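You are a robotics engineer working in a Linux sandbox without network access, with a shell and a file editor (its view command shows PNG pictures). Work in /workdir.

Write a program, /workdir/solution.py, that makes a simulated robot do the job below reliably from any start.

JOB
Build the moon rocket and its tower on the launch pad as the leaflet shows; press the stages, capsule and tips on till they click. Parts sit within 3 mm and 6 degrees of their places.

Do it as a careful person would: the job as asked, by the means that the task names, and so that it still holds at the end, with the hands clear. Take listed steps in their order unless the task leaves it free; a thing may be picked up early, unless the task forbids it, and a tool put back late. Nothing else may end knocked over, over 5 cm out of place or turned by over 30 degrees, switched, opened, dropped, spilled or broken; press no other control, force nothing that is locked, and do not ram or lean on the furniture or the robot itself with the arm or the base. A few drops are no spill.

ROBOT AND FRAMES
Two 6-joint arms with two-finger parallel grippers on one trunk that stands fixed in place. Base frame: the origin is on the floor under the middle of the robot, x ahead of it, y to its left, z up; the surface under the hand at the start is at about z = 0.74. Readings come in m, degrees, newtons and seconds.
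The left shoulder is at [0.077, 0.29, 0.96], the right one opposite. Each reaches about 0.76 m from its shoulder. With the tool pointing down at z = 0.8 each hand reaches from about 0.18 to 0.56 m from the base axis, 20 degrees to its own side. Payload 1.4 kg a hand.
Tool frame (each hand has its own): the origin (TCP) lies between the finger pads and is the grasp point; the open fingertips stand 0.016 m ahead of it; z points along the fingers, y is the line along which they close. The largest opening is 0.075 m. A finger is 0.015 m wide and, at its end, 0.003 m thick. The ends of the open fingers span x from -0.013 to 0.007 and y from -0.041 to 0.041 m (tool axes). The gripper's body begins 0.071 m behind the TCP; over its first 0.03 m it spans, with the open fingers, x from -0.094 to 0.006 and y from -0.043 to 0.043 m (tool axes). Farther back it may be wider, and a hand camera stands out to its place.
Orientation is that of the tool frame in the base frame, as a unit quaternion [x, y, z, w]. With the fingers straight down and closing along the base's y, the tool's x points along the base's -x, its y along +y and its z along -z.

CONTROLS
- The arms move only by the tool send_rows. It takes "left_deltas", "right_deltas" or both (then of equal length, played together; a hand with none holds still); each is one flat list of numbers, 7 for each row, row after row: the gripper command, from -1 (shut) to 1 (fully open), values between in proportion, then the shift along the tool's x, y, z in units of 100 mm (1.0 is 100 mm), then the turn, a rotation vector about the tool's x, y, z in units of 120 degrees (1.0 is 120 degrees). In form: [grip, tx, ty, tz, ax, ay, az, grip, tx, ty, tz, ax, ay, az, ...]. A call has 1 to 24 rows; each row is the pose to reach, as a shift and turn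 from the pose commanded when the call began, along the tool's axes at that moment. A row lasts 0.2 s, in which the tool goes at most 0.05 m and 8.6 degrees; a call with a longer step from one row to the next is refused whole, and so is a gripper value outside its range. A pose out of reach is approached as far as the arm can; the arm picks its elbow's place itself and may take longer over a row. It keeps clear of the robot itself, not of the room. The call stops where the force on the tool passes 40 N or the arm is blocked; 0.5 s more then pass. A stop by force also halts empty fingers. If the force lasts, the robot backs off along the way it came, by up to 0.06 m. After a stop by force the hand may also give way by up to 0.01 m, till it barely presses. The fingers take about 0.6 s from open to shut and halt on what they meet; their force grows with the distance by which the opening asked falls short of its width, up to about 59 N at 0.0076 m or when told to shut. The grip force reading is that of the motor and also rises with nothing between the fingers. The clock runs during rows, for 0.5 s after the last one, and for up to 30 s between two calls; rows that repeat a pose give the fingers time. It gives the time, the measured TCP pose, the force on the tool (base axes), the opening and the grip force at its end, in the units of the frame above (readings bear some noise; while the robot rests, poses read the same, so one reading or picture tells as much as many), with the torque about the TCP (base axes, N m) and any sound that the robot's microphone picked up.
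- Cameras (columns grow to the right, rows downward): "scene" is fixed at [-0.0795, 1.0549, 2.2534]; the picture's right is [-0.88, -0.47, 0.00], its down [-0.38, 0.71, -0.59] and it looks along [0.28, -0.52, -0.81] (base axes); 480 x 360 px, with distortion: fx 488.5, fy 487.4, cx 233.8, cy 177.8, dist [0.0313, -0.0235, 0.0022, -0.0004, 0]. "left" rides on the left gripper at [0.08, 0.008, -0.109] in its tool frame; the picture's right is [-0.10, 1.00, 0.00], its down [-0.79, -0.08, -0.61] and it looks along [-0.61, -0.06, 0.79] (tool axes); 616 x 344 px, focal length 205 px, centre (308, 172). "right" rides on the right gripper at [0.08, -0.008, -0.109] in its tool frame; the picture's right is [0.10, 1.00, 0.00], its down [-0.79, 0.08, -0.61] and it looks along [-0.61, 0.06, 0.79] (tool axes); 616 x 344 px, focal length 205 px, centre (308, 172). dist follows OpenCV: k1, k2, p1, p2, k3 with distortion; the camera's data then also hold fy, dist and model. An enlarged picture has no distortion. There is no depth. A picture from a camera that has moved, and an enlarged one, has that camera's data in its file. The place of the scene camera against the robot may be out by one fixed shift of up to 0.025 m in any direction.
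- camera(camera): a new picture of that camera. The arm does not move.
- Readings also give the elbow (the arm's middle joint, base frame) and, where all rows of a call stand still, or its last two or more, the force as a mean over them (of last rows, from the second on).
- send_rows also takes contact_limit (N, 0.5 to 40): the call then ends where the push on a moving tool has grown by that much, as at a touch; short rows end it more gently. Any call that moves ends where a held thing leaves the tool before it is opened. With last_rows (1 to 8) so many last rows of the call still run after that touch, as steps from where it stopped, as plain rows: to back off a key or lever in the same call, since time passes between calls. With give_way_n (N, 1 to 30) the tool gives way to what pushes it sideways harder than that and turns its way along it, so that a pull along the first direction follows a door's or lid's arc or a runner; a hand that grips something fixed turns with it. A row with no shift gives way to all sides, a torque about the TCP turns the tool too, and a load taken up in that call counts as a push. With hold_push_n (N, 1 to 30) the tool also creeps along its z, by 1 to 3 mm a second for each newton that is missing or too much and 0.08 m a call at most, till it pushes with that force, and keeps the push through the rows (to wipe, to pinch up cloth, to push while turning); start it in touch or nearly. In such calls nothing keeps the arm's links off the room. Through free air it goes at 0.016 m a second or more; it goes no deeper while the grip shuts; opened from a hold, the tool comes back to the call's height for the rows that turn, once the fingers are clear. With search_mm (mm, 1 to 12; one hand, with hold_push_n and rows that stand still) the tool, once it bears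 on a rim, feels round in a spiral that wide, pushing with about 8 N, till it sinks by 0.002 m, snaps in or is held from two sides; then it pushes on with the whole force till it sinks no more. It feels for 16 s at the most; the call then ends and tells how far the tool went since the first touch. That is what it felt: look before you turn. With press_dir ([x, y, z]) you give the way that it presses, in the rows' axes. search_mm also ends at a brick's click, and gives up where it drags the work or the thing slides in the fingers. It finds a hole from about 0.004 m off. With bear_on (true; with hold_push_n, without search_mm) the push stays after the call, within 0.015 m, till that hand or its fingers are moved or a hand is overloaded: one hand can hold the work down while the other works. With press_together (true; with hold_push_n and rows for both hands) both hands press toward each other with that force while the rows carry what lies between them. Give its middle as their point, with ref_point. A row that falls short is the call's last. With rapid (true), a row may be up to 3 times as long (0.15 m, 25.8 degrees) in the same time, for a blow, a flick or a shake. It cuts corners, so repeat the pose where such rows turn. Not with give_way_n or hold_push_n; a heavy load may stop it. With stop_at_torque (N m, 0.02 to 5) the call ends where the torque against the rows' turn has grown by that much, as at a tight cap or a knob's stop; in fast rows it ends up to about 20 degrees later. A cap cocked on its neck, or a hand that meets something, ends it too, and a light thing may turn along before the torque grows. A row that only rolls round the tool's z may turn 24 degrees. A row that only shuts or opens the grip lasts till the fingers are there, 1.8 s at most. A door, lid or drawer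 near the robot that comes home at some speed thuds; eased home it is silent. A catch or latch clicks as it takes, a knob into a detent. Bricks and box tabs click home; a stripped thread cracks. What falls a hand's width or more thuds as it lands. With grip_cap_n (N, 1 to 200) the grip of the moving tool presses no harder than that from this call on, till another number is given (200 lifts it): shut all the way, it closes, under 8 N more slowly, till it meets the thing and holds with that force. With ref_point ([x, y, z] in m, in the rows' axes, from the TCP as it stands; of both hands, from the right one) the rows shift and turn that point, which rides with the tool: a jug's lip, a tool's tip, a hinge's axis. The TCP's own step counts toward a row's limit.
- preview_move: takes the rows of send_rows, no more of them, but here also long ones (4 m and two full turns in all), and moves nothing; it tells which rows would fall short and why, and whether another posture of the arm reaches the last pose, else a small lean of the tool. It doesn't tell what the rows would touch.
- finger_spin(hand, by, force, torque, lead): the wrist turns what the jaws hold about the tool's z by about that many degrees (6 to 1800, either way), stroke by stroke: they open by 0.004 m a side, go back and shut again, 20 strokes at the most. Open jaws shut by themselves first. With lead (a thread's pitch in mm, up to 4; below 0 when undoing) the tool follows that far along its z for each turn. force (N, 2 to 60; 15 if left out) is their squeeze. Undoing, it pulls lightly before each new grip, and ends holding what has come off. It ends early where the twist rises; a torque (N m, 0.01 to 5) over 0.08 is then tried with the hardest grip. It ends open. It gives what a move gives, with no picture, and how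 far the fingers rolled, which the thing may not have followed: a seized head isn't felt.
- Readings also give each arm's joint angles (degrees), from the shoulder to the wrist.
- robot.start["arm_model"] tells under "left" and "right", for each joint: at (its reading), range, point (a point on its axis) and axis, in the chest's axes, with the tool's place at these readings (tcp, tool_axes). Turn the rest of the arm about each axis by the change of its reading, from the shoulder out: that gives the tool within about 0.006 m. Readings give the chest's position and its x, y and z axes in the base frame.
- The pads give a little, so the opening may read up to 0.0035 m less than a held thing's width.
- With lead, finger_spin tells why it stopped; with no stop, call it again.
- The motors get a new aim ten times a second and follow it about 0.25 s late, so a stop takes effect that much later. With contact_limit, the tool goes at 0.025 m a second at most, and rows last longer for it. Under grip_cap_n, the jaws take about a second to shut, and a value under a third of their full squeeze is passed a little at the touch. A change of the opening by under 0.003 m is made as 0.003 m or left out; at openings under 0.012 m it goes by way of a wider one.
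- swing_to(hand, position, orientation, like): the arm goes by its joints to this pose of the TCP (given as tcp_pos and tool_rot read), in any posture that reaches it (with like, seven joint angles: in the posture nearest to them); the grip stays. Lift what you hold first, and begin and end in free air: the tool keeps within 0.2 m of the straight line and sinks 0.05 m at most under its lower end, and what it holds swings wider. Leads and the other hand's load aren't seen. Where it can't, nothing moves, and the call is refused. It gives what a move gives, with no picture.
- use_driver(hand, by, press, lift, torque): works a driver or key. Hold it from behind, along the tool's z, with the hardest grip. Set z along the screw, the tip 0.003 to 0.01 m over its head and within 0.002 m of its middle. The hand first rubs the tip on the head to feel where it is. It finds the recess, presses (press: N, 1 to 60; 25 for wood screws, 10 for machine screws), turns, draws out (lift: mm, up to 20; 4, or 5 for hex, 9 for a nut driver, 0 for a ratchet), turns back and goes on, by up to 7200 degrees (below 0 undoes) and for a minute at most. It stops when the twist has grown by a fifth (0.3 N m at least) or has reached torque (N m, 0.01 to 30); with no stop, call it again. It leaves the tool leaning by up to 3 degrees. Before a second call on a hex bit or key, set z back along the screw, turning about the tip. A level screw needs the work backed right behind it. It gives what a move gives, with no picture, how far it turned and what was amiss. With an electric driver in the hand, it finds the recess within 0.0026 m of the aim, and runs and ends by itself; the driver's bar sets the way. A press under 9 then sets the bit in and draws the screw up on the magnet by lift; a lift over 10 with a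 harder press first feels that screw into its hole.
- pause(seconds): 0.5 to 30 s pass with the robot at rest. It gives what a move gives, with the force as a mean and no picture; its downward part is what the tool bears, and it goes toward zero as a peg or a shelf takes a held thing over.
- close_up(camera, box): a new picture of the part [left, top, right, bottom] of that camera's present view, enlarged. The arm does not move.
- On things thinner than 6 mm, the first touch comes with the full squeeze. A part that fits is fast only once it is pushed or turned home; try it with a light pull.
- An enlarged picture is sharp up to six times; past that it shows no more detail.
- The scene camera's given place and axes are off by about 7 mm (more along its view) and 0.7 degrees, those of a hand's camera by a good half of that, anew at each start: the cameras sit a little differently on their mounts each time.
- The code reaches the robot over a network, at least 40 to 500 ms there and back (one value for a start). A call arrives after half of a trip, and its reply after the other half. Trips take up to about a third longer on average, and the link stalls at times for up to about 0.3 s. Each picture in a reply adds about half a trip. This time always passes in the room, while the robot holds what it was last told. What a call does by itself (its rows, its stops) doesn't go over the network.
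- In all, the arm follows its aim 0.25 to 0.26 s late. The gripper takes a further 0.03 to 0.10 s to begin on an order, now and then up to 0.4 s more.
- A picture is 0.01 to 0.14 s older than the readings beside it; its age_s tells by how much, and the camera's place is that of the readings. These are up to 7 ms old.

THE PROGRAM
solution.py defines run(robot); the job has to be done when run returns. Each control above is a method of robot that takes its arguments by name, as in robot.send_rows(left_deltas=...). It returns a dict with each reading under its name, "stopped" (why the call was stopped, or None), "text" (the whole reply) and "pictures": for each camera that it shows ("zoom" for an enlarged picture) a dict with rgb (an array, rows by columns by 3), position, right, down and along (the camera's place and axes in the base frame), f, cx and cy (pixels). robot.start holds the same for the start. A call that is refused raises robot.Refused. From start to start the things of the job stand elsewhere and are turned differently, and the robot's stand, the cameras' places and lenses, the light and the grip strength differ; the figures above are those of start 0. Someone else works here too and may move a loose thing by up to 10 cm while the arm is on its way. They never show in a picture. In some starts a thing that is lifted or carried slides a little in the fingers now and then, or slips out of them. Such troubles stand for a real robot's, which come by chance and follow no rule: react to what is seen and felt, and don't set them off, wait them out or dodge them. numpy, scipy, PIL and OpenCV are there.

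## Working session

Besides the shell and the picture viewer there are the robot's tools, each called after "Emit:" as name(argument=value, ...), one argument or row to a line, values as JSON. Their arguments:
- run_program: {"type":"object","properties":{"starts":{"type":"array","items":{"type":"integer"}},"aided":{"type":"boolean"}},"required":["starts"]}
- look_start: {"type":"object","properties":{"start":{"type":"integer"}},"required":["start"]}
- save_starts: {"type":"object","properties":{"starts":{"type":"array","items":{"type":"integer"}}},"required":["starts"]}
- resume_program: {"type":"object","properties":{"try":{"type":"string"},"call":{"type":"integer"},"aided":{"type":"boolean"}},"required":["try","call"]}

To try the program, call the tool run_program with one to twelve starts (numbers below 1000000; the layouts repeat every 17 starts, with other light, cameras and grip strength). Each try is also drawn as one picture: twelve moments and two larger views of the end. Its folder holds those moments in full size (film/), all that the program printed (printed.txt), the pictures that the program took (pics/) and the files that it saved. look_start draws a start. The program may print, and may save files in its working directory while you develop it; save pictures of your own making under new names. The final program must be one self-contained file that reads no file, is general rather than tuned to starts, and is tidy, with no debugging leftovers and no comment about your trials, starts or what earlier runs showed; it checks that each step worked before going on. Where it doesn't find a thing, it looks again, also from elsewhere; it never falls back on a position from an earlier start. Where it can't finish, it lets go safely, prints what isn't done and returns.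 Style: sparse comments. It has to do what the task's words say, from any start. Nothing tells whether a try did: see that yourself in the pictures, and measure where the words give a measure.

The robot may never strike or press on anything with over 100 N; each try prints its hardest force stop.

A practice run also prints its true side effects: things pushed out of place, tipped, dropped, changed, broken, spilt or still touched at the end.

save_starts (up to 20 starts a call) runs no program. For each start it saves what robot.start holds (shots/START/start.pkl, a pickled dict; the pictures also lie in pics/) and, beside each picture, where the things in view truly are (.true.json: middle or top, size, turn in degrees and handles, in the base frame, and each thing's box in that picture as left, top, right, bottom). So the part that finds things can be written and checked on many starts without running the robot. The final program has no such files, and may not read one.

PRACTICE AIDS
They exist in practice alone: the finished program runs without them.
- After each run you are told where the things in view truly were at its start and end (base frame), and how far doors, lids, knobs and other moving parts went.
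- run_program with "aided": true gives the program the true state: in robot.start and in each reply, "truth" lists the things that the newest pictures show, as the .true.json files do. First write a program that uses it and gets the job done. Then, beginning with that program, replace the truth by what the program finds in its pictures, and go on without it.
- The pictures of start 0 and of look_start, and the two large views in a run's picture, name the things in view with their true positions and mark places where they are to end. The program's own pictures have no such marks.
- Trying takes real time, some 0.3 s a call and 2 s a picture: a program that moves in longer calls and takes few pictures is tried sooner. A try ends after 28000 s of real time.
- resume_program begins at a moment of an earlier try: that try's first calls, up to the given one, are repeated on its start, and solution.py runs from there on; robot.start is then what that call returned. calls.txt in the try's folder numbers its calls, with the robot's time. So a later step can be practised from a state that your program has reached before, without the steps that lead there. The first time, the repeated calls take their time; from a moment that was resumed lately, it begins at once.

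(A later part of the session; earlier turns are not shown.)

```bash
cd /workdir/dev; cat arm.py; cat devrun.py; cat sol_dev.py
```

```text
from room import *

STIFFNESS = np.array([80.0, 80, 80, 10.5, 10.5, 10.5])
DRAG = rad([[-0.27, -1.0, -0.56, -0.42, -0.38, -0.35], [0.29, 0.72, 0.42, 0.42, 0.4, 0.35]])
OPEN, SQUEEZE = 0.075, 24
WIDTH, HEIGHT, FOCAL = 616, 344, 205


class Setback(Exception):
    """A move went wrong; it is planned anew."""


class Impasse(Exception):
    """The job cannot be finished."""


class Arm:
    """One arm, driven in joint space; q is where the joints are, aim where they are told to be."""

    def __init__(self, robot, hand):
        self.robot, self.hand = robot, hand
        self.cal, self.eye = Calibration(hand), MOUNT[hand]
        self.q = read_joints(robot.start, hand)
        self.aim, self.play = self.q.copy(), np.zeros(6)
        self.opening, self.width = OPEN, robot.start[hand + '_width']
        self.force, self.clicked, self.stopped = np.zeros(3), False, None
        self.held, self.hold, self.cast, self.bias = None, None, np.zeros(2), np.zeros(6)
        self.at_rest, self.doubt = True, 0.0

    def tool(self, q=None):
        """The true pose of the TCP, now or at the given joint readings."""
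        return (self.cal.camera(self.q, self.play) if q is None else self.cal.camera(q)) @ inv(self.eye)

    def joints(self, T):
        """Joint readings that bring the TCP to the true pose T."""
        q = ik(self.hand, inv(self.cal.base()) @ T @ (self.eye @ inv(self.cal.mount())))
        return q - self.cal.bend(q - self.cal.bend(q))

    def take(self, reply, path=()):
        for q in (*path, read_joints(reply, self.hand)):
            self.play = np.clip(self.play + (q - self.q) / PLAY, -1, 1)
            self.q = q
        self.width = reply[self.hand + '_width']
        self.force = np.array(reply.get(self.hand + '_mean force', reply[self.hand + '_contact_force']))
        self.clicked |= any(sound in str(reply.get('heard')) for sound in ('snap', 'click'))
        if reply['stopped']:
            self.aim, self.doubt = self.q.copy(), 4.0
        if 'crash' in str(reply.get('heard')):
            raise Impasse('something has broken')
        if self.held and (self.width < 0.0015 or 'left the tool' in str(reply['stopped'])):
            thing, self.held = self.held, None
            thing.T, thing.lost = self.tool() @ self.hold, True
            raise Setback('the %s has slipped out of the fingers' % thing.kind.name)

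    def send(self, aims, opening=None, **options):
        """One row for each set of joint angles. False if the robot stopped on the way."""
        self.opening = self.opening if opening is None else float(np.clip(opening, 0, OPEN))
        aims = np.clip(aims, Q_MIN, Q_MAX)
        for chunk in np.array_split(aims, (len(aims) + 23) // 24):
            D = inv(fk(self.hand, self.aim)) @ fk(self.hand, chunk)
            rows = np.c_[np.full(len(D), 2 * self.opening / OPEN - 1), D[:, :3, 3] / 0.1, deg(logr(D[:, :3, :3])) / 120]
            try:
                reply = self.robot.send_rows(**{self.hand + '_deltas': rows.ravel().tolist()}, **options)
            except self.robot.Refused as why:
                raise Setback('a move was refused: %s' % why)
            far = np.abs(chunk[-1] - self.aim).max() > rad(4) and norm(reply[self.hand + '_contact_force']) < 5
            self.aim, self.at_rest, self.stopped = chunk[-1], False, reply['stopped']
            self.take(reply, chunk[:-1] + read_joints(reply, self.hand) - chunk[-1] if far and not reply['stopped'] else ())
            if self.stopped:
                self.rest()
                return False
        return True

    def follow(self, path, speed=0.04, opening=None, free=True, **options):
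        """Along a polyline of joint angles, at so many m a row, easing in and out and allowing for friction."""
        nodes = np.vstack([self.q, path])
        dense = np.vstack([nodes[:1]] + [np.linspace(a, b, 13)[1:] for a, b in zip(nodes, nodes[1:])])
        T = fk(self.hand, dense)
        step = inv(T[:-1]) @ T[1:]
        length = np.maximum(norm(step[:, :3, 3], axis=1), norm(logr(step[:, :3, :3]), axis=1) * 0.04 / rad(7))
        along = np.r_[0, np.cumsum(length + 1e-9)]
        count = int(np.ceil(along[-1] / speed + 2))
        k = np.arange(count)
        pace = np.minimum(1, np.minimum((k + 0.7) / 2, (count - k - 0.5) / 2.5))
        at = np.cumsum(pace) / pace.sum() * along[-1]
        qs = np.stack([np.interp(at, along, column) for column in dense.T], 1)
        self.bias = self.bias * np.exp(-np.abs(qs[-1] - self.q).max() / rad(25))
        lead, aims = self.aim - self.q, []
        for a, b in zip(np.vstack([self.q, qs]), qs):
            wanted = np.where(b > a, DRAG[1], DRAG[0]) + self.bias
            lead = lead + (wanted - lead) * np.minimum(1, np.abs(b - a) / rad(0.05))
            aims.append(b + lead)
        done = self.send(self.spaced(aims), opening, **options)
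        if done and free:
            # A stop leaves the robot's aim unknown; it is learnt from how the next moves end.
            self.doubt /= 1 + self.doubt
            self.aim = self.aim - self.doubt * (qs[-1] - self.q)
            self.bias = np.clip(self.bias + 0.4 * (1 - self.doubt) * (qs[-1] - self.q), -rad(1), rad(1))
        return done

    def travel(self, way):
        """Through free air. Ending well off means that the robot's aim is not the one kept here."""
        done = self.follow(way, 0.03 if self.held else 0.04)
        off = gap(self.tool(), self.tool(way[-1]))
        if done and (norm(off[:3]) > 0.013 or norm(off[3:]) > rad(1.5)):
            self.aim, self.doubt = self.aim - 0.8 * (way[-1] - self.q), 1.0
            done = self.follow(way[-1:], 0.02)
        return done

    def spaced(self, aims):
        """The same aims, with rows put in where a step would be too long."""
        out = [self.aim]
        for aim in aims:
            step = gap(fk(self.hand, out[-1]), fk(self.hand, aim))
            n = int(max(norm(step[:3]) / 0.047, norm(step[3:]) / rad(8.1)) + 1)
            out += list(np.linspace(out[-1], aim, n + 1)[1:])
        return np.array(out[1:])

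    def line(self, T, speed=0.02, opening=None, free=True):
        A = self.tool()
        step = gap(A, T)
        count = int(norm(step[:3]) / 0.015) + 1
        path = self.joints(np.array([moved(A, step * k / count) for k in range(1, count + 1)]))
        path = path[~np.isnan(path).any(1)]
        return len(path) > 0 and self.follow(path + self.slack(path[-1]), speed, opening, free)

    def reach(self, T, speed):
        """A straight move that has to arrive."""
        for _ in range(2):
            if not self.line(T, speed):
                break
            if norm(gap(self.tool(), T)[:3]) < 0.007:
                return
        raise Setback('the %s hand did not get there' % self.hand)

    def settle(self, T, within, tries=3):
        """Each short move ends a little off anew, the more so as the arm is stretched."""
        for k in range(tries):
            if norm(gap(self.tool(), T) * np.repeat([1, 0.04], 3)) > within * 1.3 ** k * np.interp(self.q[2], rad([36, 45, 65]), (3.5, 1.6, 1)):
                self.line(T, 0.006)

    def feel_down(self, T, height):
        """Lowers the hand toward the pose till it is held back, then eases off."""
        for z in np.arange(height, -0.012, -0.006):
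            self.line(shift(z=z) @ T, 0.004, free=False)
            above = (self.tool() - T)[2, 3]
            if above > z + 0.006:
                return self.line(shift(z=above - 0.002) @ T, 0.003, free=False)

    def push(self, T, forces, point=None, opening=None):
        """Aims so far beyond the pose that the point, or else what is held, presses with each of the forces in turn."""
        q = self.joints(T)
        if np.isnan(q).any():
            raise Setback('the %s hand cannot press there' % self.hand)
        J = jacobian(self.hand, q, (T @ self.hold)[:3, 3] if point is None else point)
        down = np.linalg.solve(J, -np.eye(6)[2])
        lead = DRAG.mean(0) + np.clip(down / 0.5, -1, 1) * np.diff(DRAG, axis=0) / 2
        return self.send(self.spaced(q + np.array(forces) @ J[:3] / STIFFNESS + lead + self.bias), opening)

    def slack(self, q):
        """What a joint has to go beyond q for its link to get there."""
        return -self.cal.p[24:30] * np.sign(q - self.q - self.cal.p[24:30] * self.play)

    def grip(self, opening, rows=2):
        return self.send([self.aim] * rows, opening, grip_cap_n=SQUEEZE)

    def rest(self):
        for _ in range(0 if self.at_rest else 5):
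            before = self.q
            self.take(self.robot.pause(seconds=0.5))
            if np.abs(self.q - before).max() < rad(0.15):
                break
        self.at_rest = True

    def picture(self, centre=(WIDTH / 2, HEIGHT / 2), zoom=1.0):
        self.rest()
        if zoom < 1.05:
            picture = self.robot.camera(camera=self.hand)['pictures'][self.hand]
        else:
            half = np.array([WIDTH, HEIGHT]) / zoom / 2
            centre = np.clip(centre, half, (WIDTH, HEIGHT) - half)
            picture = self.robot.close_up(camera=self.hand, box=[*(centre - half).tolist(), *(centre + half).tolist()])['pictures']['zoom']
        view = View(picture, self.cal.camera(self.q, self.play), self.cast)
        view.near = [(gripper_shape(self.width), view.T @ inv(self.eye), -0.0015)]
        return view

    def pixels(self, P, C=None):
        P = apply(inv(self.cal.camera(self.q, self.play) if C is None else C), P)
        return P[..., :2] / np.maximum(P[..., 2:], 0.01) * FOCAL + (WIDTH / 2, HEIGHT / 2)

    def look(self, P, margin=8, most=6.0):
        """The most enlarged picture that holds the points."""
        uv = np.clip(self.pixels(P), 0, (WIDTH, HEIGHT))
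        low, high = uv.min(0) - margin, uv.max(0) + margin
        return self.picture((low + high) / 2, min(most, *((WIDTH, HEIGHT) / (high - low))))

    def tiles(self):
        return [self.picture((u, v), 2.2) for v in (78, 200) for u in (173, 443)]

    def recalibrate(self, views):
        """Sharpens the calibration by the mat's grid, where these fresh pictures show it."""
        found = grid_pose(views, views[0].T)
        if found and norm(gap(views[0].T, found[0])[3:]) < rad(1.5):
            self.cal.seen.append((self.q, self.play, *found))
            self.cal.fit()
        return [v.posed(self.cal.camera(self.q, self.play)) for v in views]

    def calibrate(self, stops):
        """First calibration from the pictures of several stops. Returns those pictures, placed by the grid."""
        grids = [None] * len(stops)
        for k in [*range(len(stops))] * 2:
            q, play, views = stops[k]
            found = None if grids[k] else grid_pose(views, self.cal.camera(q, play))
            if found and (found[1] > 0.02 or self.cal.seen):
                grids[k] = found
                self.cal.seen.append((q, play, *found))
                self.cal.fit(True)
        out = []
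        for (q, play, views), found in zip(stops, grids):
            C = self.cal.camera(q, play)
            error = gap(C, found[0] if found else C)
            out += [v.posed(moved(C, np.r_[wrap(error[:2], 0.01), error[2:]])) for v in views]
        fingers, bare = gripper_shape(self.width), [v.posed(np.eye(4)) for v in out[:12]]
        for v in bare:
            v.near = []
        steps = sorted(apply(inv(self.eye), lattice((-0.01, -0.008), (0.011, 0.009), 0.004).reshape(-1, 3)) - inv(self.eye)[:3, 3], key=norm)
        self.eye = inv(fit_round(fingers, inv(self.eye), 0.68, steps, bare, (0.004,) * 3 + (0.012,) * 3, 0.005).T)
        self.cast = colour_cast(out)
        for v in out:
            v.cast, v.near = self.cast, [(fingers, v.T @ inv(self.eye), -0.0015)]
        return out

    def shift_frame(self, step):
        self.cal.seen = [(q, play, shift(*step) @ C, *rest) for q, play, C, *rest in self.cal.seen]
        self.cal.p[:2] += step
        self.cal.mean[:2] += step
"""Development wrapper: tracing, overlays and checkpoints round the real program."""
import os,sys,json,pickle,time,traceback,io
os.environ['OMP_NUM_THREADS']=os.environ['OPENBLAS_NUM_THREADS']='1'
import job as J, arm as A, tools, cv2, numpy as np
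from job import *
cv2.setNumThreads(1)
np.set_printoptions(precision=1,suppress=True,linewidth=200)
class Spy:
    def __init__(s,robot): s.robot=robot; s.start=robot.start; s.n=0; s.truth={}; s.Refused=robot.Refused; s.t=0
    def __getattr__(s,name):
        f=getattr(s.robot,name)
        def call(**k):
            s.n+=1; r=f(**k); s.last=r; s.t=r.get('time',s.t)
            if r.get('truth'): s.truth=r['truth']; watch(r['truth'])
            if name in('send_rows','pause'):
                t=[l for l in r['text'].split('\n') if not l.startswith(('left_','right_','time','chest','left ','right ','stops so far'))]
                if r['stopped'] or t: log('   !!',r['stopped'],t)
                for l in r['text'].split('\n'):
                    if l.startswith(('left','right')) and l[:18] not in TOLD and not l.split(':')[0] in r: TOLD[l[:18]]=1; log('   ??',l[:200])
            return r
        return call
OUT=None; SPY=None; CFG={}; SEEN={}; TOLD={}
def watch(truth):
    th=truth if isinstance(truth,list) else truth.get('things',[])
    for t in th:
        if 'centre' in t: SEEN[t['name']]=t
    pad=[t for n,t in SEEN.items() if 'pad' in n]
    for t in th if pad else ():
        if 'centre' not in t: continue
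        p=pad[0]; n=t['name']
        if t is p: v=np.r_[np.array(t['centre'])*1000,t['yaw'],t['tilt']]
        else: v=np.r_[turn(2,rad(-p['yaw']))[:3,:3]@(np.array(t['centre'])-p['centre'])*1000,wrap(t['yaw']-p['yaw'],360),t['tilt']]
        flat=any(k in n for k in('fin','tail','pad','tower','yoke','pair'))
        if (t is p or np.abs(v[:2]).max()<100 and v[2]<300) and (n not in TOLD or (np.abs(v-TOLD[n])*(1,1,1,0.7*flat,0.7)).max()>1.9):
            TOLD[n]=v; log('   true',n,v)
def log(*a):
    print('%4d'%SPY.n,*a,file=OUT,flush=True)
def mm(v): return np.r_[v[:3]*1000,deg(v[3:])] if len(v)==6 else np.asarray(v)*1000
KINDS={k.name:k for k in KIT}; SHAPES={id(k.shape):k.name for k in KIT}
class P(pickle.Pickler):
    def persistent_id(s,o):
        if isinstance(o,Kind): return ('k',o.name)
        if isinstance(o,Step): return ('s',STEPS.index(o))
        if isinstance(o,Spy): return ('r',0)
class U(pickle.Unpickler):
    def persistent_load(s,p): return {'k':lambda:KINDS[p[1]],'s':lambda:STEPS[p[1]],'r':lambda:SPY}[p[0]]()
def wrapm(cls,name,before=None,after=None):
    f=getattr(cls,name)
    def g(*a,**k):
        if before: before(*a,**k)
        r=f(*a,**k)
        if after: after(r,*a,**k)
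        return r
    setattr(cls,name,g)
def truth_of(name,near):
    from t4 import NAME
    th=SPY.truth if isinstance(SPY.truth,list) else SPY.truth.get('things',[])
    c=[t for t in th if t['name'] in NAME and NAME[t['name']].name==name]
    if not c: return ''
    t=min(c,key=lambda t:norm(near-t['centre'])); return 'true %s y%s t%s'%(mm(np.array(t['centre'])-near),t['yaw'],t['tilt'])
def install():
    os.makedirs('ov',exist_ok=True); os.makedirs('ck',exist_ok=True)
    def fitted(r,shape,T,views,*a,depth=2,**k):
        who=sys._getframe(depth).f_code.co_name; name=SHAPES.get(id(shape),'group')
        log('  fit',who,name,'sc %.2f n %d'%(r.score,r.count),'d',mm(gap(T@shift(*shape.middle),r.T@shift(*shape.middle))),'sd',mm(np.sqrt(np.diag(r.cov)))[:3],truth_of(name,apply(r.T,shape.middle)))
        oth=a[2] if len(a)>2 else k.get('others',())
        cv2.imwrite('ov/%04d_%s_%s.jpg'%(SPY.n,who,name.replace(' ','')),tools.draw(views[-1],[(shape,r.T)],1,0.8,oth),[1,80])
        if CFG.get('keep'):
            vs=[v.posed(v.T) for v in views]
            for v in vs: v.cache={}
            with open('ov/%04d_%s_%s.pkl'%(SPY.n,who,name.replace(' ','')),'wb') as f: P(f).dump((shape,T,vs,a,k))
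    wrapm(J,'fit_pose',after=fitted); wrapm(J,'fit_round',after=lambda r,shape,T,enough,steps,*a:fitted(r,shape,T,*a,depth=3)); wrapm(A,'fit_round',after=lambda r,*a:log('EYE %.2f'%r.score))
    def ck(job,*a,**k):
        with open('ck/%d.pkl'%SPY.n,'wb') as f: P(f).dump(job)
    def planned(m,pl,T,*a,**k):
        tilt=lambda T:deg(np.arccos(-T[2,2]))*(1 if T[2,0]>0 else -1)
        log('PLAN t%.0f cpu%.0f'%(SPY.t,time.process_time()),pl.kind.name,mm(T[:3,3]),m and '%s cost %.1f w%.0f tilt %.0f->%.0f %s H%s'%(m.arm.hand,m.cost,m.width*1000,tilt(m.start@m.H),tilt((m.start if m.end is None else m.end)@m.H),'visit' if m.end is None else 'seat' if m.rest is None else 'rest %s %.0f'%(mm(m.rest[:3,3]),deg(np.arccos(m.rest[2,2]))),mm(m.H[:3,3])))
    wrapm(Job,'put_by',lambda job,thing,*a:log('PUTBY',thing.kind.name,len(a)))
    wrapm(Job,'advance',ck); wrapm(Planner,'plan',after=planned); wrapm(Planner,'visit',after=planned)
    for n in ('seat','set_down','seek','press_home'): wrapm(Job,n,lambda job,*a,n=n,**k:log(n))
    def at(tag):
        def f(r,arm,T,*a,**k): log('  '+tag,'err',mm(gap(T,arm.tool())),'F',arm.force,'w %.1f'%(arm.width*1000),*([np.array(a[0])[-1]] if tag=='push' else []))
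        return f
    for n in ('line','settle','push'): wrapm(Arm,n,after=at(n))
    wrapm(Arm,'grip',after=lambda r,arm,*a,**k:log('  grip %.1f -> %.1f'%(arm.opening*1000,arm.width*1000),'f',SPY.last[arm.hand+'_gripper_force']))
    wrapm(Arm,'travel',after=lambda r,arm,way:arm.doubt==0.5 and log('AIM off',arm.hand,deg(way[-1]-arm.q)))
    wrapm(Job,'go',after=lambda r,job,arm,*a,**k:log('  go',arm.hand,deg(arm.q).round()))
    wrapm(Arm,'recalibrate',after=lambda r,arm,vs:log('  cal n%d'%len(arm.cal.seen),mm(gap(vs[0].T,r[0].T))))
    wrapm(Job,'lower',after=lambda r,job,arm,aim,step:log('LOWER',step.kind.name,r,mm(gap(aim,arm.tool()@arm.hold))))
    wrapm(Job,'search',after=lambda r,job,*a:log('SEARCH',[(t.kind.name,mm(t.T[:3,3]).round(),round(deg(np.arccos(t.T[2,2].clip(-1,1))))) for t in r] if len(r)<5 else len(r),'lost',[t.kind.name for t in job.things if t.lost]))
    wrapm(Job,'do',after=lambda r,job,step:log('DONE',step.kind.name,job.clicked()))
    wrapm(Setback,'__init__',lambda s,*a:log('SETBACK',*a))
def run(robot,main):
    global OUT,SPY
    OUT=open('trace.txt','w'); SPY=Spy(robot)
    if os.path.exists('/workdir/dev/cfg.json'): CFG.update(json.load(open('/workdir/dev/cfg.json')))
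    install(); job=None
    if robot.start.get('time',1)>0.01:
        job=U(open(CFG['resume'],'rb')).load(); SPY.n=int(os.path.basename(CFG['resume'])[:-4])
    try: main(SPY,job,CFG)
    except Exception:
        traceback.print_exc(file=OUT); print(traceback.format_exc()[-400:])
    import resource; log('END t%.0f cpu%.0f mem%.0f'%(SPY.t,time.process_time(),resource.getrusage(0).ru_maxrss/1024))
import sys
sys.path.insert(0,'/workdir/dev')
import devrun
from job import *
def main(robot,job,cfg):
    if job is None:
        job=Job(robot); job.survey()
    try:
        for step in STEPS[:cfg.get('steps',99)]:
            if not any(t.step is step for t in job.things): job.do(step)
    finally:
        job.withdraw()
def run(robot): devrun.run(robot,main)
```

```bash
cd /workdir/dev; cat plan.py; cat parts.py
```

```text
from find import *
from arm import *

TRUNK = Shape().box(-200, 140, -420, 420, 0, 950, False).done()
BACK, LIFT = 0.05, 0.018
HOP = 1.0


def hand_spheres():
    """Rows of x, y, z and radius in the tool's frame, and the side to which the opening moves the sphere."""
    rows = []
    for z in (16, 12.5, 9, 5, 1, -3, -8, -13, -19, -26, -34, -43, -53, -62):
        thick = np.interp(z, (-55, -12.5, 16), (25.5, 7.7, 2.9)) / 2
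        far = np.interp(z, (-52, -45, -35, -25, -15, -5, 5, 17.5), (-95, -80, -61, -48, -37, -28, -19, -8))
        for t in np.linspace(0, 1, 4 if z > 10 else 6):
            r = max(1.45, thick * (1 - 0.5 * t))
            rows += [((6 - r) * (1 - t) + (far + r) * t, side * r, z, r, side / MM) for side in (-1, 1)]
    rows += [(x, y, -79, 15, 0) for x in np.linspace(-83, -5, 5) for y in np.linspace(-32, 32, 4)]
    rows += [(-44, 0, z, 36, 0) for z in range(-110, -200, -28)] + [(x, 0, -125, 15, 0) for x in (0, 20, 40, 60)]
    return np.array(rows + [(x, y, z, 20, 0) for x, z in ((80, -119), (91, -137)) for y in (-14, 14)]) * MM


HAND = hand_spheres()
LIMB_RADII = np.array([50, 42, 42, 42, 42, 47, 35, 35, 35, 35, 35]) * MM


def hand_points(T, opening):
    columns = np.concatenate([T[..., :3, :], T[..., :3, 1:2] * np.asarray(opening)[..., None, None] / 2], -1)
    return np.swapaxes(columns @ np.c_[HAND[:, :3], np.ones(len(HAND)), HAND[:, 4]].T, -1, -2)


def limb_points(arm, q):
    """Centres of spheres along the forearm and the wrist."""
    F = arm.cal.base() @ np.stack(frames(arm.hand, q + arm.cal.p[6:12])[2:5:2])
    forearm = [(0, 0, 0)] + [(-FORE_OFF, 0, z) for z in np.linspace(0.04, FORE, 5)]
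    return np.concatenate([apply(F[0], forearm), apply(F[1], np.outer(np.linspace(-0.07, 0.07, 5), EX))], -2)


class Space:
    """The room and the bodies in it, as obstacles."""

    def __init__(self, room, bodies):
        self.room = room
        self.bodies = [(shape, inv(T), P.min(0), P.max(0)) for shape, T in bodies for P in [apply(T, shape.points)]]

    def clearance(self, P, radii, most=0.02, floor=2.5):
        """The least distance of each set of spheres; that from the floor counts so many times, or not at all."""
        radii = radii + np.zeros(P.shape[1])
        lows, highs = P - radii[:, None] - most, P + radii[:, None] + most
        d = np.minimum((P[..., 2] - self.room.floor(P, 0.003) - radii) * floor, most) if floor else np.full(P.shape[:2], most)
        lowest, highest = lows.min((0, 1), initial=9), highs.max((0, 1), initial=-9)
        for shape, back, low, high in self.bodies:
            if (lowest < high).all() and (highest > low).all():
                near = lows[..., 2] < high[2]
                for k in (0, 1):
                    near &= (lows[..., k] < high[k]) & (highs[..., k] > low[k])
                i, j = np.divmod(np.flatnonzero(near), len(radii))
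                if len(i):
                    d[i, j] = np.minimum(d[i, j], shape.distance(apply(back, P[i, j])) - radii[j])
        return d.min(-1)

    def hand(self, T, opening, **options):
        opening = np.broadcast_to(opening, len(T))
        return np.concatenate([self.clearance(hand_points(T[k:k + 200], opening[k:k + 200]), HAND[:, 3], **options)
                               for k in range(0, len(T) + 1, 200)])

    def along(self, arm, qs):
        """Clearance of the whole arm and of what it holds, at each set of joint angles."""
        T, options = arm.tool(qs), dict(most=0.03, floor=1)
        d = np.minimum(self.hand(T, max(arm.opening, arm.width), **options), self.clearance(limb_points(arm, qs), LIMB_RADII, **options))
        if arm.held:
            d = np.minimum(d, self.clearance(apply(T @ arm.hold, arm.held.kind.skin), 0.0, **options))
        return d

    def route(self, arm, goal):
        """Joint angles to pass on a free way to the goal; None if there is none."""
        ends, rng = np.array([arm.q, goal]), np.random.default_rng(1)
        T = arm.tool(ends)
        tight = self.along(arm, ends) - 0.001
        vias = [[q] for q in ends]
        for q, Te, out in zip(ends, T, vias):
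            for height in (0.04, 0.09, 0.16):
                out += [arm.joints(shift(z=height) @ Te), arm.joints(shift(z=height / 2) @ Te @ shift(z=-height / 2))]
            out += [q + (rad([0, -10, 90, 70, 0, 0]) - q) * (0, k, k, k, k, 0) for k in (0.3, 0.6, 1)]
            out += [q + rng.normal(rad([0, -12, -8, 0, 0, 0]), rad([15, 10, 12, 15, 15, 25])) for _ in range(8)]
        known = {}

        def slack(a, b):
            if (id(a), id(b)) not in known:
                qs = np.linspace(a, b, int(np.abs(b - a).max() / rad(2.5)) + 2)
                apart = norm(arm.tool(qs)[:, None, :3, 3] - T[:, :3, 3], axis=2) + 0.05 * np.abs(qs[:, None] - ends).max(2)
                known[id(a), id(b)] = (self.along(arm, qs) - np.minimum((tight + 0.15 * apart).min(1), 0.025)).min()
            return known[id(a), id(b)]

        ways = [[vias[0][0], a, b, vias[1][0]] for a, b in product(*vias) if min(joint_room(a), joint_room(b)) >= 0]
        ways.sort(key=lambda way: norm(np.diff(way, axis=0) * (1, 1, 1, 0.6, 0.5, 0.4), axis=1).sum())
        for least in (0, -0.006):
            for way in ways:
                if all(slack(way[k], way[k + 1]) >= least for k in (0, 2, 1)):
                    return way[1:]
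        return None


class Holds:
    """Ways to hold a kind of part: poses of the tool in the part's frame, with the width and a cost for each."""

    def __init__(self, kind, found):
        self.kind, (self.H, self.width, self.cost) = kind, map(np.array, zip(*found))
        self.spins = turn(2, np.linspace(0, 2 * np.pi, kind.fold or 24, endpoint=False))


def gripping(kind, grips, steepest, on_pad=((-1, 6), (-1, 11)), askew=()):
    """A grip is (x, y, lowest z, highest z, direction of closing, width, heights to aim at, cost), in mm and degrees."""
    found = []
    for x, y, low, high, closing, width, heights, cost in grips:
        line = np.array([(x, y, z) for z in np.arange(low + 0.25, high, 0.5)]) * MM
        for z, tilt, (across, depth) in product(heights, np.arange(-steepest, steepest + 1, 7.5), on_pad):
            H = shift(x * MM, y * MM, z * MM) @ turn(2, rad(closing - 90)) @ turn(1, rad(180 + tilt)) @ shift(-across * MM, 0, -depth * MM)
            u, _, w = apply(inv(H), line).T / MM
            touch = 0.5 * ((u > -8) & (u < 5.5) & (w > -10) & (w < 16)).sum()
            if touch >= min(6, (high - low) / 2):
                found.append((H, width * MM, cost + 0.5 * np.exp((6 - touch) / 3) + 0.04 * max(0, depth - 9) * abs(np.sin(rad(tilt)))))
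    for angle, side, tilt, (across, depth) in product(askew, (-1, 1), (0, 15, -15, 30, -30, 37.5, -37.5, -45, -52.5), on_pad[1:]):
        for A in turn(0, rad([side * angle, side * angle + 180])):
            P = kind.shape.points[np.abs(kind.shape.points[:, 0]) < 1e-6]
            along = P @ A[:3, 1]
            middle = (P[along < along.min() + 1e-4].mean(0) + P[along > along.max() - 1e-4].mean(0)) / 2
            found.append((shift(*middle) @ A @ turn(1, rad(90 + tilt)) @ shift(-across * MM, 0, -depth * MM), np.ptp(along), 0.5 + 0.04 * depth))

    def fits(H, width, _):
        P = hand_points(H @ shift(z=-np.array([0, 0.01, 0.025])), width + 0.001)
        return (kind.shape.distance(P) - HAND[:, 3] > 0.006 * (HAND[:, 4] == 0)).all()
    return Holds(kind, [hold for hold in found if fits(*hold)])


def bearing(kind, height, width, most_tilt, most_lean=0):
    """The fingertips stand on a ledge at either side of the part."""
    found = []
    for tilt, lean in product(*(np.arange(-most, most + 1, 7.5) for most in (most_tilt, most_lean))):
        H = turn(0, rad(lean)) @ turn(1, rad(180 + tilt))
        ends = apply(H, [(-0.0066, 0, 0.016), (0.0054, 0, 0.016)])
        found.append((shift(*height * MM * EZ - np.average(ends, 0, np.exp(-ends[:, 2] / 0.002))) @ H, width * MM, 0.6 * (tilt / min(most_tilt, 30)) ** 2))
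    return Holds(kind, found)


HOLDS = {holds.kind: holds for holds in (
    gripping(TAIL, [(0, 0, 0, 48, c, 44, (28, 38), 0.001 * abs(c)) for c in (-50, -25, 0, 25, 50)], 90),
    gripping(FIN, [(0, y, 12, top, c, 4, (top - 18, top - 10), 0) for y, top in ((-2, 54), (6, 46), (14, 36)) for c in (0, 180)], 52.5),
    gripping(BOOSTER, [(0, 17, 12, 122, c, 25, (100, 112), 0) for c in (0, 180)] + [(0, 0, 12, 122, 90, 59, (35, 75, 95, 112), 0.15)]
             + [(0, 0, 12, 122, 90 + c, 25 + 34 * np.cos(rad(c)), (35, 70, 105), 0.5 + abs(c) / 40) for c in (-16, -8, 8, 16)], 90),
    gripping(FIRST, [(0, 0, 10, 84, 90, 44, (45, 62, 75), 0), (0, 0, 84, 108, 90, 24, (92, 99), 0.1)], 105),
    gripping(YOKE, [(0, 0, 0, 14, c, 44, (7, 9, 11), 0.005 * abs(c - 90)) for c in (75, 90, 105)], 52.5),
    gripping(TIP, [(0, 0, 0, 14, 90, 25, (7, 9, 11), 0)], 157.5, ((-1, 6), (-1, 11), (-1, 13)), (67, 90)),
    gripping(SECOND, [(0, 0, 26, 46, 90, 35, (36, 40), 0), (0, 0, 0, 14, 90, 44, (7, 10), 0.15)], 157.5, askew=(65, 90)),
    gripping(CAPSULE, [(0, 0, 0, 11, 90, 35, (5.5, 7, 9), 0)], 157.5, ((-1, 6), (-1, 11), (1, 14)), (90,)),
    gripping(SPIKE, [(0, 0, 0, 16, 90, 15, (8, 11), 0)], 157.5, ((-1, 6), (-1, 11), (-1, 13), (2.5, 13), (-5, 13)), (75, 90)),
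    gripping(TOWER, [(0, 0, 0, 170, 90, 22, (115, 140, 158), 0)], 90))}
LEDGES = {holds.kind: holds for holds in (
    bearing(FIRST, 84, 27, 45), bearing(TIP, 32, 8, 7.5, 22.5), bearing(SECOND, 46, 19, 45), bearing(CAPSULE, 27, 9.5, 45))}
LEANS = {TIP: (7, 14, 21), SPIKE: (4, 8), CAPSULE: (10, 20, 30), SECOND: (7, 14)}


class Planner:
    """Chooses the arm and hold that take a part to its seat, by way of free spots on the mat where needed."""

    def __init__(self, arms, holds, spaces):
        self.arms, self.kind, self.holds, self.spaces = arms, holds.kind, holds, spaces

    def rate(self, poses, step=None, among=True, rise=None):
        """The cost of each arm's being at each of the part's poses with each hold, at the step's seat or else on the table."""
        holds, around = self.holds, self.spaces[None]
        rise, tight, press, care = (rise or step.rise, 0.0025, 0.3 * step.clicks, 1) if step else (LIFT, 0.004, 0, 0.4)
        cost = np.full((len(poses), len(self.arms), len(holds.H)), np.inf)
        level = poses[:, 2, :3] @ holds.H[:, :3, 1].T
        i, j = np.nonzero((poses[:, 2, :3] @ holds.H[:, :3, 2].T < -0.25) & (np.abs(level) < 0.55) & among)
        T = poses[i] @ holds.H[j]
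        lowest = T[:, 2, :3] @ HAND[:, :3].T + T[:, 2, 3:] + np.outer(T[:, 2, 1] * holds.width[j] / 2, HAND[:, 4]) - HAND[:, 3]
        keep = lowest.min(1) > around.room.floor(poses[i, :3, 3], -0.03) - 0.002
        i, j, T = i[keep], j[keep], T[keep]
        q = np.array([arm.joints(T) for arm in self.arms])
        keep = (joint_room(q) > rad(5)).any(0)
        i, j, T, q, free = i[keep], j[keep], T[keep], q[:, keep], np.full(keep.sum(), 1.0)
        for up, back, widen in ((0, 0, 0.004), (0, 0, 0), (0, 0.015, 0.004), (0, 0.04, 0.004), (LIFT, 0, 0)):
            free = np.minimum(free, around.hand(shift(z=up) @ T @ shift(z=-back), holds.width[j] + widen))
            keep = free > -0.003
            i, j, T, q, free = i[keep], j[keep], T[keep], q[:, keep], free[keep]
        for a, arm in enumerate(self.arms):
            room = leeway(arm.hand, np.array([q[a], arm.joints(T @ shift(z=-BACK)), arm.joints(shift(z=rise) @ T)])).min(0)
            k = np.nonzero(room > rad(4))[0]
            limbs = limb_points(arm, q[a, k])
            wide = np.minimum(self.spaces[arm].clearance(limbs, LIMB_RADII, floor=1), self.spaces[arm, 'robot'].hand(T[k], holds.width[j[k]], floor=0))
            lever = norm(limbs[:, 5, :2] - poses[i[k], :2, 3], axis=1)
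            awkward = (1.2 + 0.8 * care) * np.exp((rad(36) - q[a, k, 2]) / rad(7)) + 2 * care * np.maximum(0, T[k, 2, :3] @ arm.eye[:3, 2] + 0.4)
            foot = (inv(holds.H[j[k]] @ arm.eye))[:, :3, 3]
            awkward += 1.5 * (foot[:, 1] < -0.76 * foot[:, 2]) * (step is not None and rise == step.rise)
            cost[i[k], a, j[k]] = (1.5 * np.exp(-free[k] / tight) + 3 * (free[k] < 0.0003) + 3 * (free[k] < -0.0012) + 0.8 * np.exp((rad(4) - room[k]) / rad(7)) + 2 * level[i[k], j[k]] ** 2 + awkward
                                   + 0.3 * (1 + T[k, 2, 2]) + press * (lever / 0.1) ** 2 + np.where(wide > 0.004, np.exp(-np.abs(wide) / 0.005), np.inf))
        return cost.reshape(len(poses), -1)

    def spots(self, count):
        space = self.spaces[None]
        P = lattice(space.room.low + 0.03, space.room.high - 0.025, 0.01, MAT_Z + 0.012).reshape(-1, 3)
        free = space.clearance(P[:, None], 0.0, 0.08, 0)
        between = np.mean([arm.cal.base()[:3, 3] + BASE[arm.hand] for arm in self.arms], 0) + 0.32 * EX
        worth = np.where(free > norm(self.kind.shape.high[:2]) * 0.75 + 0.014, free - 0.2 * norm((P - between)[:, :2], axis=1), -np.inf)
        out = []
        while len(out) < count and worth.max() > -np.inf:
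            out.append((*P[np.argmax(worth), :2], MAT_Z))
            worth[norm(P - P[np.argmax(worth)], axis=1) < 0.045] = -np.inf
        return out

    def stopovers(self, spot, rest):
        """For each way to rest at the spot: the costs of picking up and of setting down, and the poses to set down."""
        kind, spins, upright = self.kind, self.holds.spins, rest[2, 2] > 0.99
        yaws = np.arange(0, 2 * np.pi / (kind.fold or 24) - 0.01 if upright else 6.28, rad(22.5 if upright else 30))
        states = shift(*spot) @ turn(2, yaws) @ rest
        free = self.spaces[None].clearance(apply(states, kind.skin) + EZ * 0.001, 0.0, floor=0)
        out = []
        for state, room in zip(states[free > 0.008], free[free > 0.008]):
            poses = state @ spins
            pick = self.rate(poses) + np.exp(-room / 0.006)
            place = pick + upright * 10 * np.exp(-15 * (kind.shape.high - kind.shape.middle)[:2].min() / kind.shape.middle[2])
            for lean in LEANS.get(kind, ()) if upright else ():
                for side in (-1, 1):
                    tipped = turn(1, rad(side * lean))
                    leaning = shift(z=-apply(tipped, kind.shape.points)[:, 2].min()) @ state @ spins @ tipped
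                    flat = (side * self.holds.H[:, 0, 2] > 0.7) & (place.min(0).reshape(len(self.arms), -1).min(0) > 1)
                    place = np.vstack([place, self.rate(leaning, among=flat) + 0.8 * (lean / LEANS[kind][-1]) ** 2])
                    poses = np.concatenate([poses, leaning])
            out.append((pick.min(0), place.min(0), poses[place.argmin(0)], state))
        return out

    def fees(self, shunned):
        """What it costs to take each hold with each arm; more where a move like it has failed."""
        fee = HOP + np.tile(self.holds.cost, (len(self.arms), 1))
        for move in shunned:
            apart = norm(logr(move.H[:3, :3].T @ self.holds.H[:, :3, :3]), axis=1)
            fee[self.arms.index(move.arm)] += 1.2 * np.exp(-apart / rad(25))
        return fee.ravel()

    def visit(self, T, step, shunned=()):
        """The best way to get at a part that stays on its seat."""
        poses = T @ self.holds.spins
        cost = self.rate(poses, step, rise=0.004) + self.fees(shunned)
        k, a, j = np.unravel_index(np.argmin(cost), (len(poses), len(self.arms), len(self.holds.H)))
        return Move(self.arms[a], self.holds.H[j], self.holds.width[j], poses[k], None, None, cost.min()) if cost.min() < np.inf else None

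    def turned(self, T):
        """All the poses in which the part looks the same."""
        lying = not self.kind.fold and abs(T[2, 2]) < 0.99
        return (frame_z(T[:3, 2], -EZ, T[:3, 3]) if lying else T) @ self.holds.spins

    def access(self, T, step=None):
        """What the best hold on the part costs where it is."""
        return (self.rate(self.turned(T), step) + self.fees(())).min()

    def plan(self, T, seat, step, shunned=(), taker=None):
        """The first move: arm, hold, the part's pose as it is taken and as it is left, and how it will rest.

        With a taker, the planner for things as they stand now, the part is only put by for a later step."""
        kind, spins = self.kind, self.holds.spins
        fee, start, end = self.fees(shunned), (taker or self).rate(self.turned(T)), self.rate(seat @ spins, step)
        stops = [(np.full(len(fee), np.inf), end.min(0), (seat @ spins)[end.argmin(0)], None)]
        batches = [(spot, kind.rests[0]) for spot in self.spots(10)] + [(spot, rest) for rest in kind.rests[1:2] for spot in self.spots(4)]
        for k in range(len(batches) + 1):
            pick, place, onward = np.array([s[0] for s in stops]), np.array([s[1] for s in stops]), np.r_[0, [np.inf] * (len(stops) - 1)]
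            for _ in range(3):
                onward[1:] = (pick + fee + (place + onward[:, None]).min(0)).min(1)[1:]
            onward[0] = np.inf if taker else 0
            total = start.min(0) + fee + (place + onward[:, None]).min(0)
            if k == len(batches) or total.min() < 2.1 + (0.9 + 0.1 * k) * (k > 2):
                break
            stops += self.stopovers(*batches[k])
        best = np.argmin(total)
        if np.isinf(total[best]):
            return None
        stop = stops[np.argmin(place[:, best] + onward)]
        a, j = divmod(best, len(self.holds.H))
        return Move(self.arms[a], self.holds.H[j], self.holds.width[j], self.turned(T)[np.argmin(start[:, best])], stop[2][best], stop[3], total[best])

    def way_out(self, arm):
        """A move that leaves the part on the mat as it now sits in the fingers."""
        self.arms, self.holds = [arm], Holds(self.kind, [(inv(arm.hold), arm.width + 0.001, 0)])
        stops = [(place[0] + 0.7 * k + 3 * norm((state - arm.tool())[:2, 3]), end[0], state) for k, rest in enumerate(self.kind.rests[:2])
                 for spot in self.spots(5) for _, place, end, state in self.stopovers(spot, rest)]
        cost, end, state = min(stops, key=lambda s: s[0], default=(np.inf, None, None))
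        return Move(arm, self.holds.H[0], arm.width, None, end, state, cost) if cost < np.inf else None


class Move:
    def __init__(self, arm, H, width, start, end, rest, cost):
        self.arm, self.H, self.width, self.start, self.end, self.rest, self.cost = arm, H, width, start, end, rest, cost
from shapes import *
from functools import lru_cache, reduce
from itertools import product

UPWARD, DOWNWARD, OUTWARD = (0, 1), (0, -1), (1, 0)
PINS = [(x, y) for x in (-36, 36) for y in (-17, 17)]
SOCKET = (78, 50)


def square(x, y, half):
    return [(x - half, y - half), (x + half, y - half), (x + half, y + half), (x - half, y + half)]


def peg(radius, foot, top, chamfer):
    return [(radius, foot), (radius, top - chamfer), (radius - chamfer, top)]


def pad_shape():
    s = Shape().box(-99.4, 99.4, -74.7, 74.7, -15.4, 0).box(-11, 11, -5.1, 5.1, 0, 10.5).circle(28.1, 0, UPWARD)
    for at in PINS:
        s.lathe([(4, 0), (4, 11.4)], at)
    for y in (-66, 66):
        s.line((-99, y, 0), (99, y, 0), EZ)
    return s.prism(square(*SOCKET, 15.85), 2, 0, 13.6).loop(square(*SOCKET, 11.4), 13.6)


def tail_shape():
    def whole(P):
        return (np.abs(P[:, 0]) > 2.3) | (P[:, 2] < 18)
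    s = Shape().lathe([(22, 0), (22, 48)], keep=whole).circle(22, 8, OUTWARD).circle(19.9, 48, UPWARD, keep=whole)
    for y in (-1, 1):
        for x in (-2.25, 2.25):
            s.line((x, y * 21.9, 18), (x, y * 21.9, 48), y * EY).line((x, y * 21.9, 48), (x, y * 19, 48), EZ, step=0.6)
        s.line((-2.25, y * 21.9, 18), (2.25, y * 21.9, 18), y * EY, step=1)
    return s


def fin_shape():
    s = Shape().prism([(-13.1, 0), (26, 0), (26, 22.7), (-1.6, 55), (-13.1, 55)], 0, -2, 2)
    s.lathe([(4, 18), (4, 35)], (0, -22), keep=lambda P: P[:, 1] < -18.6).box(-2, 2, -19, -13, 18, 35, False)
    for x in (-1, 1):
        for z, n in ((18, -EZ), (35, EZ)):
            s.line((2 * x, -18.5, z), (2 * x, -13.1, z), x * EX, n, step=1)
    return s


def booster_shape():
    s = Shape()
    for y in (-17, 17):
        s.lathe([(11, 0), (7.5, 12), (12.5, 12), (12.5, 122), *peg(6, 122, 137, 1.5)], (0, y))
    return s.box(-2.5, 2.5, -5, 5, 30, 40, False).box(-2.5, 2.5, -5, 5, 92, 102, False)


def first_shape():
    s = Shape().lathe([(17.2, 0), (18.8, 1.6), (18.8, 10), (22, 10), (22, 84), *peg(12, 84, 110, 2)])
    return s.circle(22, 30.5, OUTWARD).circle(22, 37, OUTWARD)


def yoke_shape():
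    s = Shape().lathe([(22, 0), (22, 14)]).hole(13.8, 14)
    for at in PINS:
        s.lathe([(12.5, 0), (12.5, 4)], at).hole(7.7, 4, at)
        s.solid([(*p, z) for k in (0.5, 0.72) for p in square(*k * np.array(at), 2.5) for z in (0, 4)])
    return s


def tip_shape():
    return Shape().lathe([(12.5, 0), (12.5, 13), (10.7, 21.2), (7, 29), (1.2, 35)]).circle(7.2, 0, DOWNWARD)


def second_shape():
    s = Shape().lathe([(22, 0), (22, 14), (17.5, 26), (17.5, 46), *peg(8, 46, 55, 1)])
    return s.circle(17.5, 34, OUTWARD).circle(17.5, 38, OUTWARD).circle(13.2, 0, DOWNWARD)


def capsule_shape():
    return Shape().lathe([(17.5, 0), (17.5, 11), (7.5, 27), *peg(3.5, 27, 34, 1)])


def spike_shape():
    return Shape().lathe([(7.5, 0), (7.5, 16), (4, 21), (1, 31)], smooth=30).circle(4.5, 0, DOWNWARD)


def tower_shape():
    return Shape().box(-11, 11, -11, 11, 0, 170)


FIN_STAND = Shape().box(-8.7, -2.9, -7.8, 26, 0, 10.2).box(2.9, 8.7, -7.8, 26, 0, 10.2).done()
MAT_PEGS = reduce(lambda s, at: s.lathe([(4, 0), (4, 9)], at), product((177, 212), (580, 670)), Shape()).done()
TOWER_STAND = Shape().box(-16, 16, -16, 16, 0, 13.5).done()

FINGER_OUTER = [(5.4, 2.9, 16), (6, 7.7, -12.5), (5.9, 25.5, -55)]
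FINGER_INNER = [(5.4, 1.2, 16), (-7.6, 1.2, 20.3), (-24.1, 1.2, 0), (-36.7, 1.5, -20), (-59.2, 4.2, -35)]


@lru_cache(8)
def gripper_shape(width):
    """The fingers as their own camera sees them, and the body behind them."""
    s = Shape().box(-95, 9, -width / MM / 2 - 30, width / MM / 2 + 30, -110, -60, False)
    for side in (-1, 1):
        outer, inner = ((np.array(line) + (0, width / MM / 2, 0)) * (1, side, 1) for line in (FINGER_OUTER, FINGER_INNER))
        for line in (outer, inner):
            for a, b in zip(line, line[1:]):
                s.line(a, b, EX, step=1.5 if a[2] > -5 else 3)
        face = np.c_[np.full(3, 6), np.full(3, side * width / MM / 2), outer[:, 2]]
        s.solid([*outer[:2], *face[:2], *inner[:3], (-30, side * width / MM / 2, -12)])
        s.solid([*outer[1:], *face[1:], *inner[2:], (-90, side * width / MM / 2, -62), outer[2] - (0, 0, 12)])
    return s.done()
```

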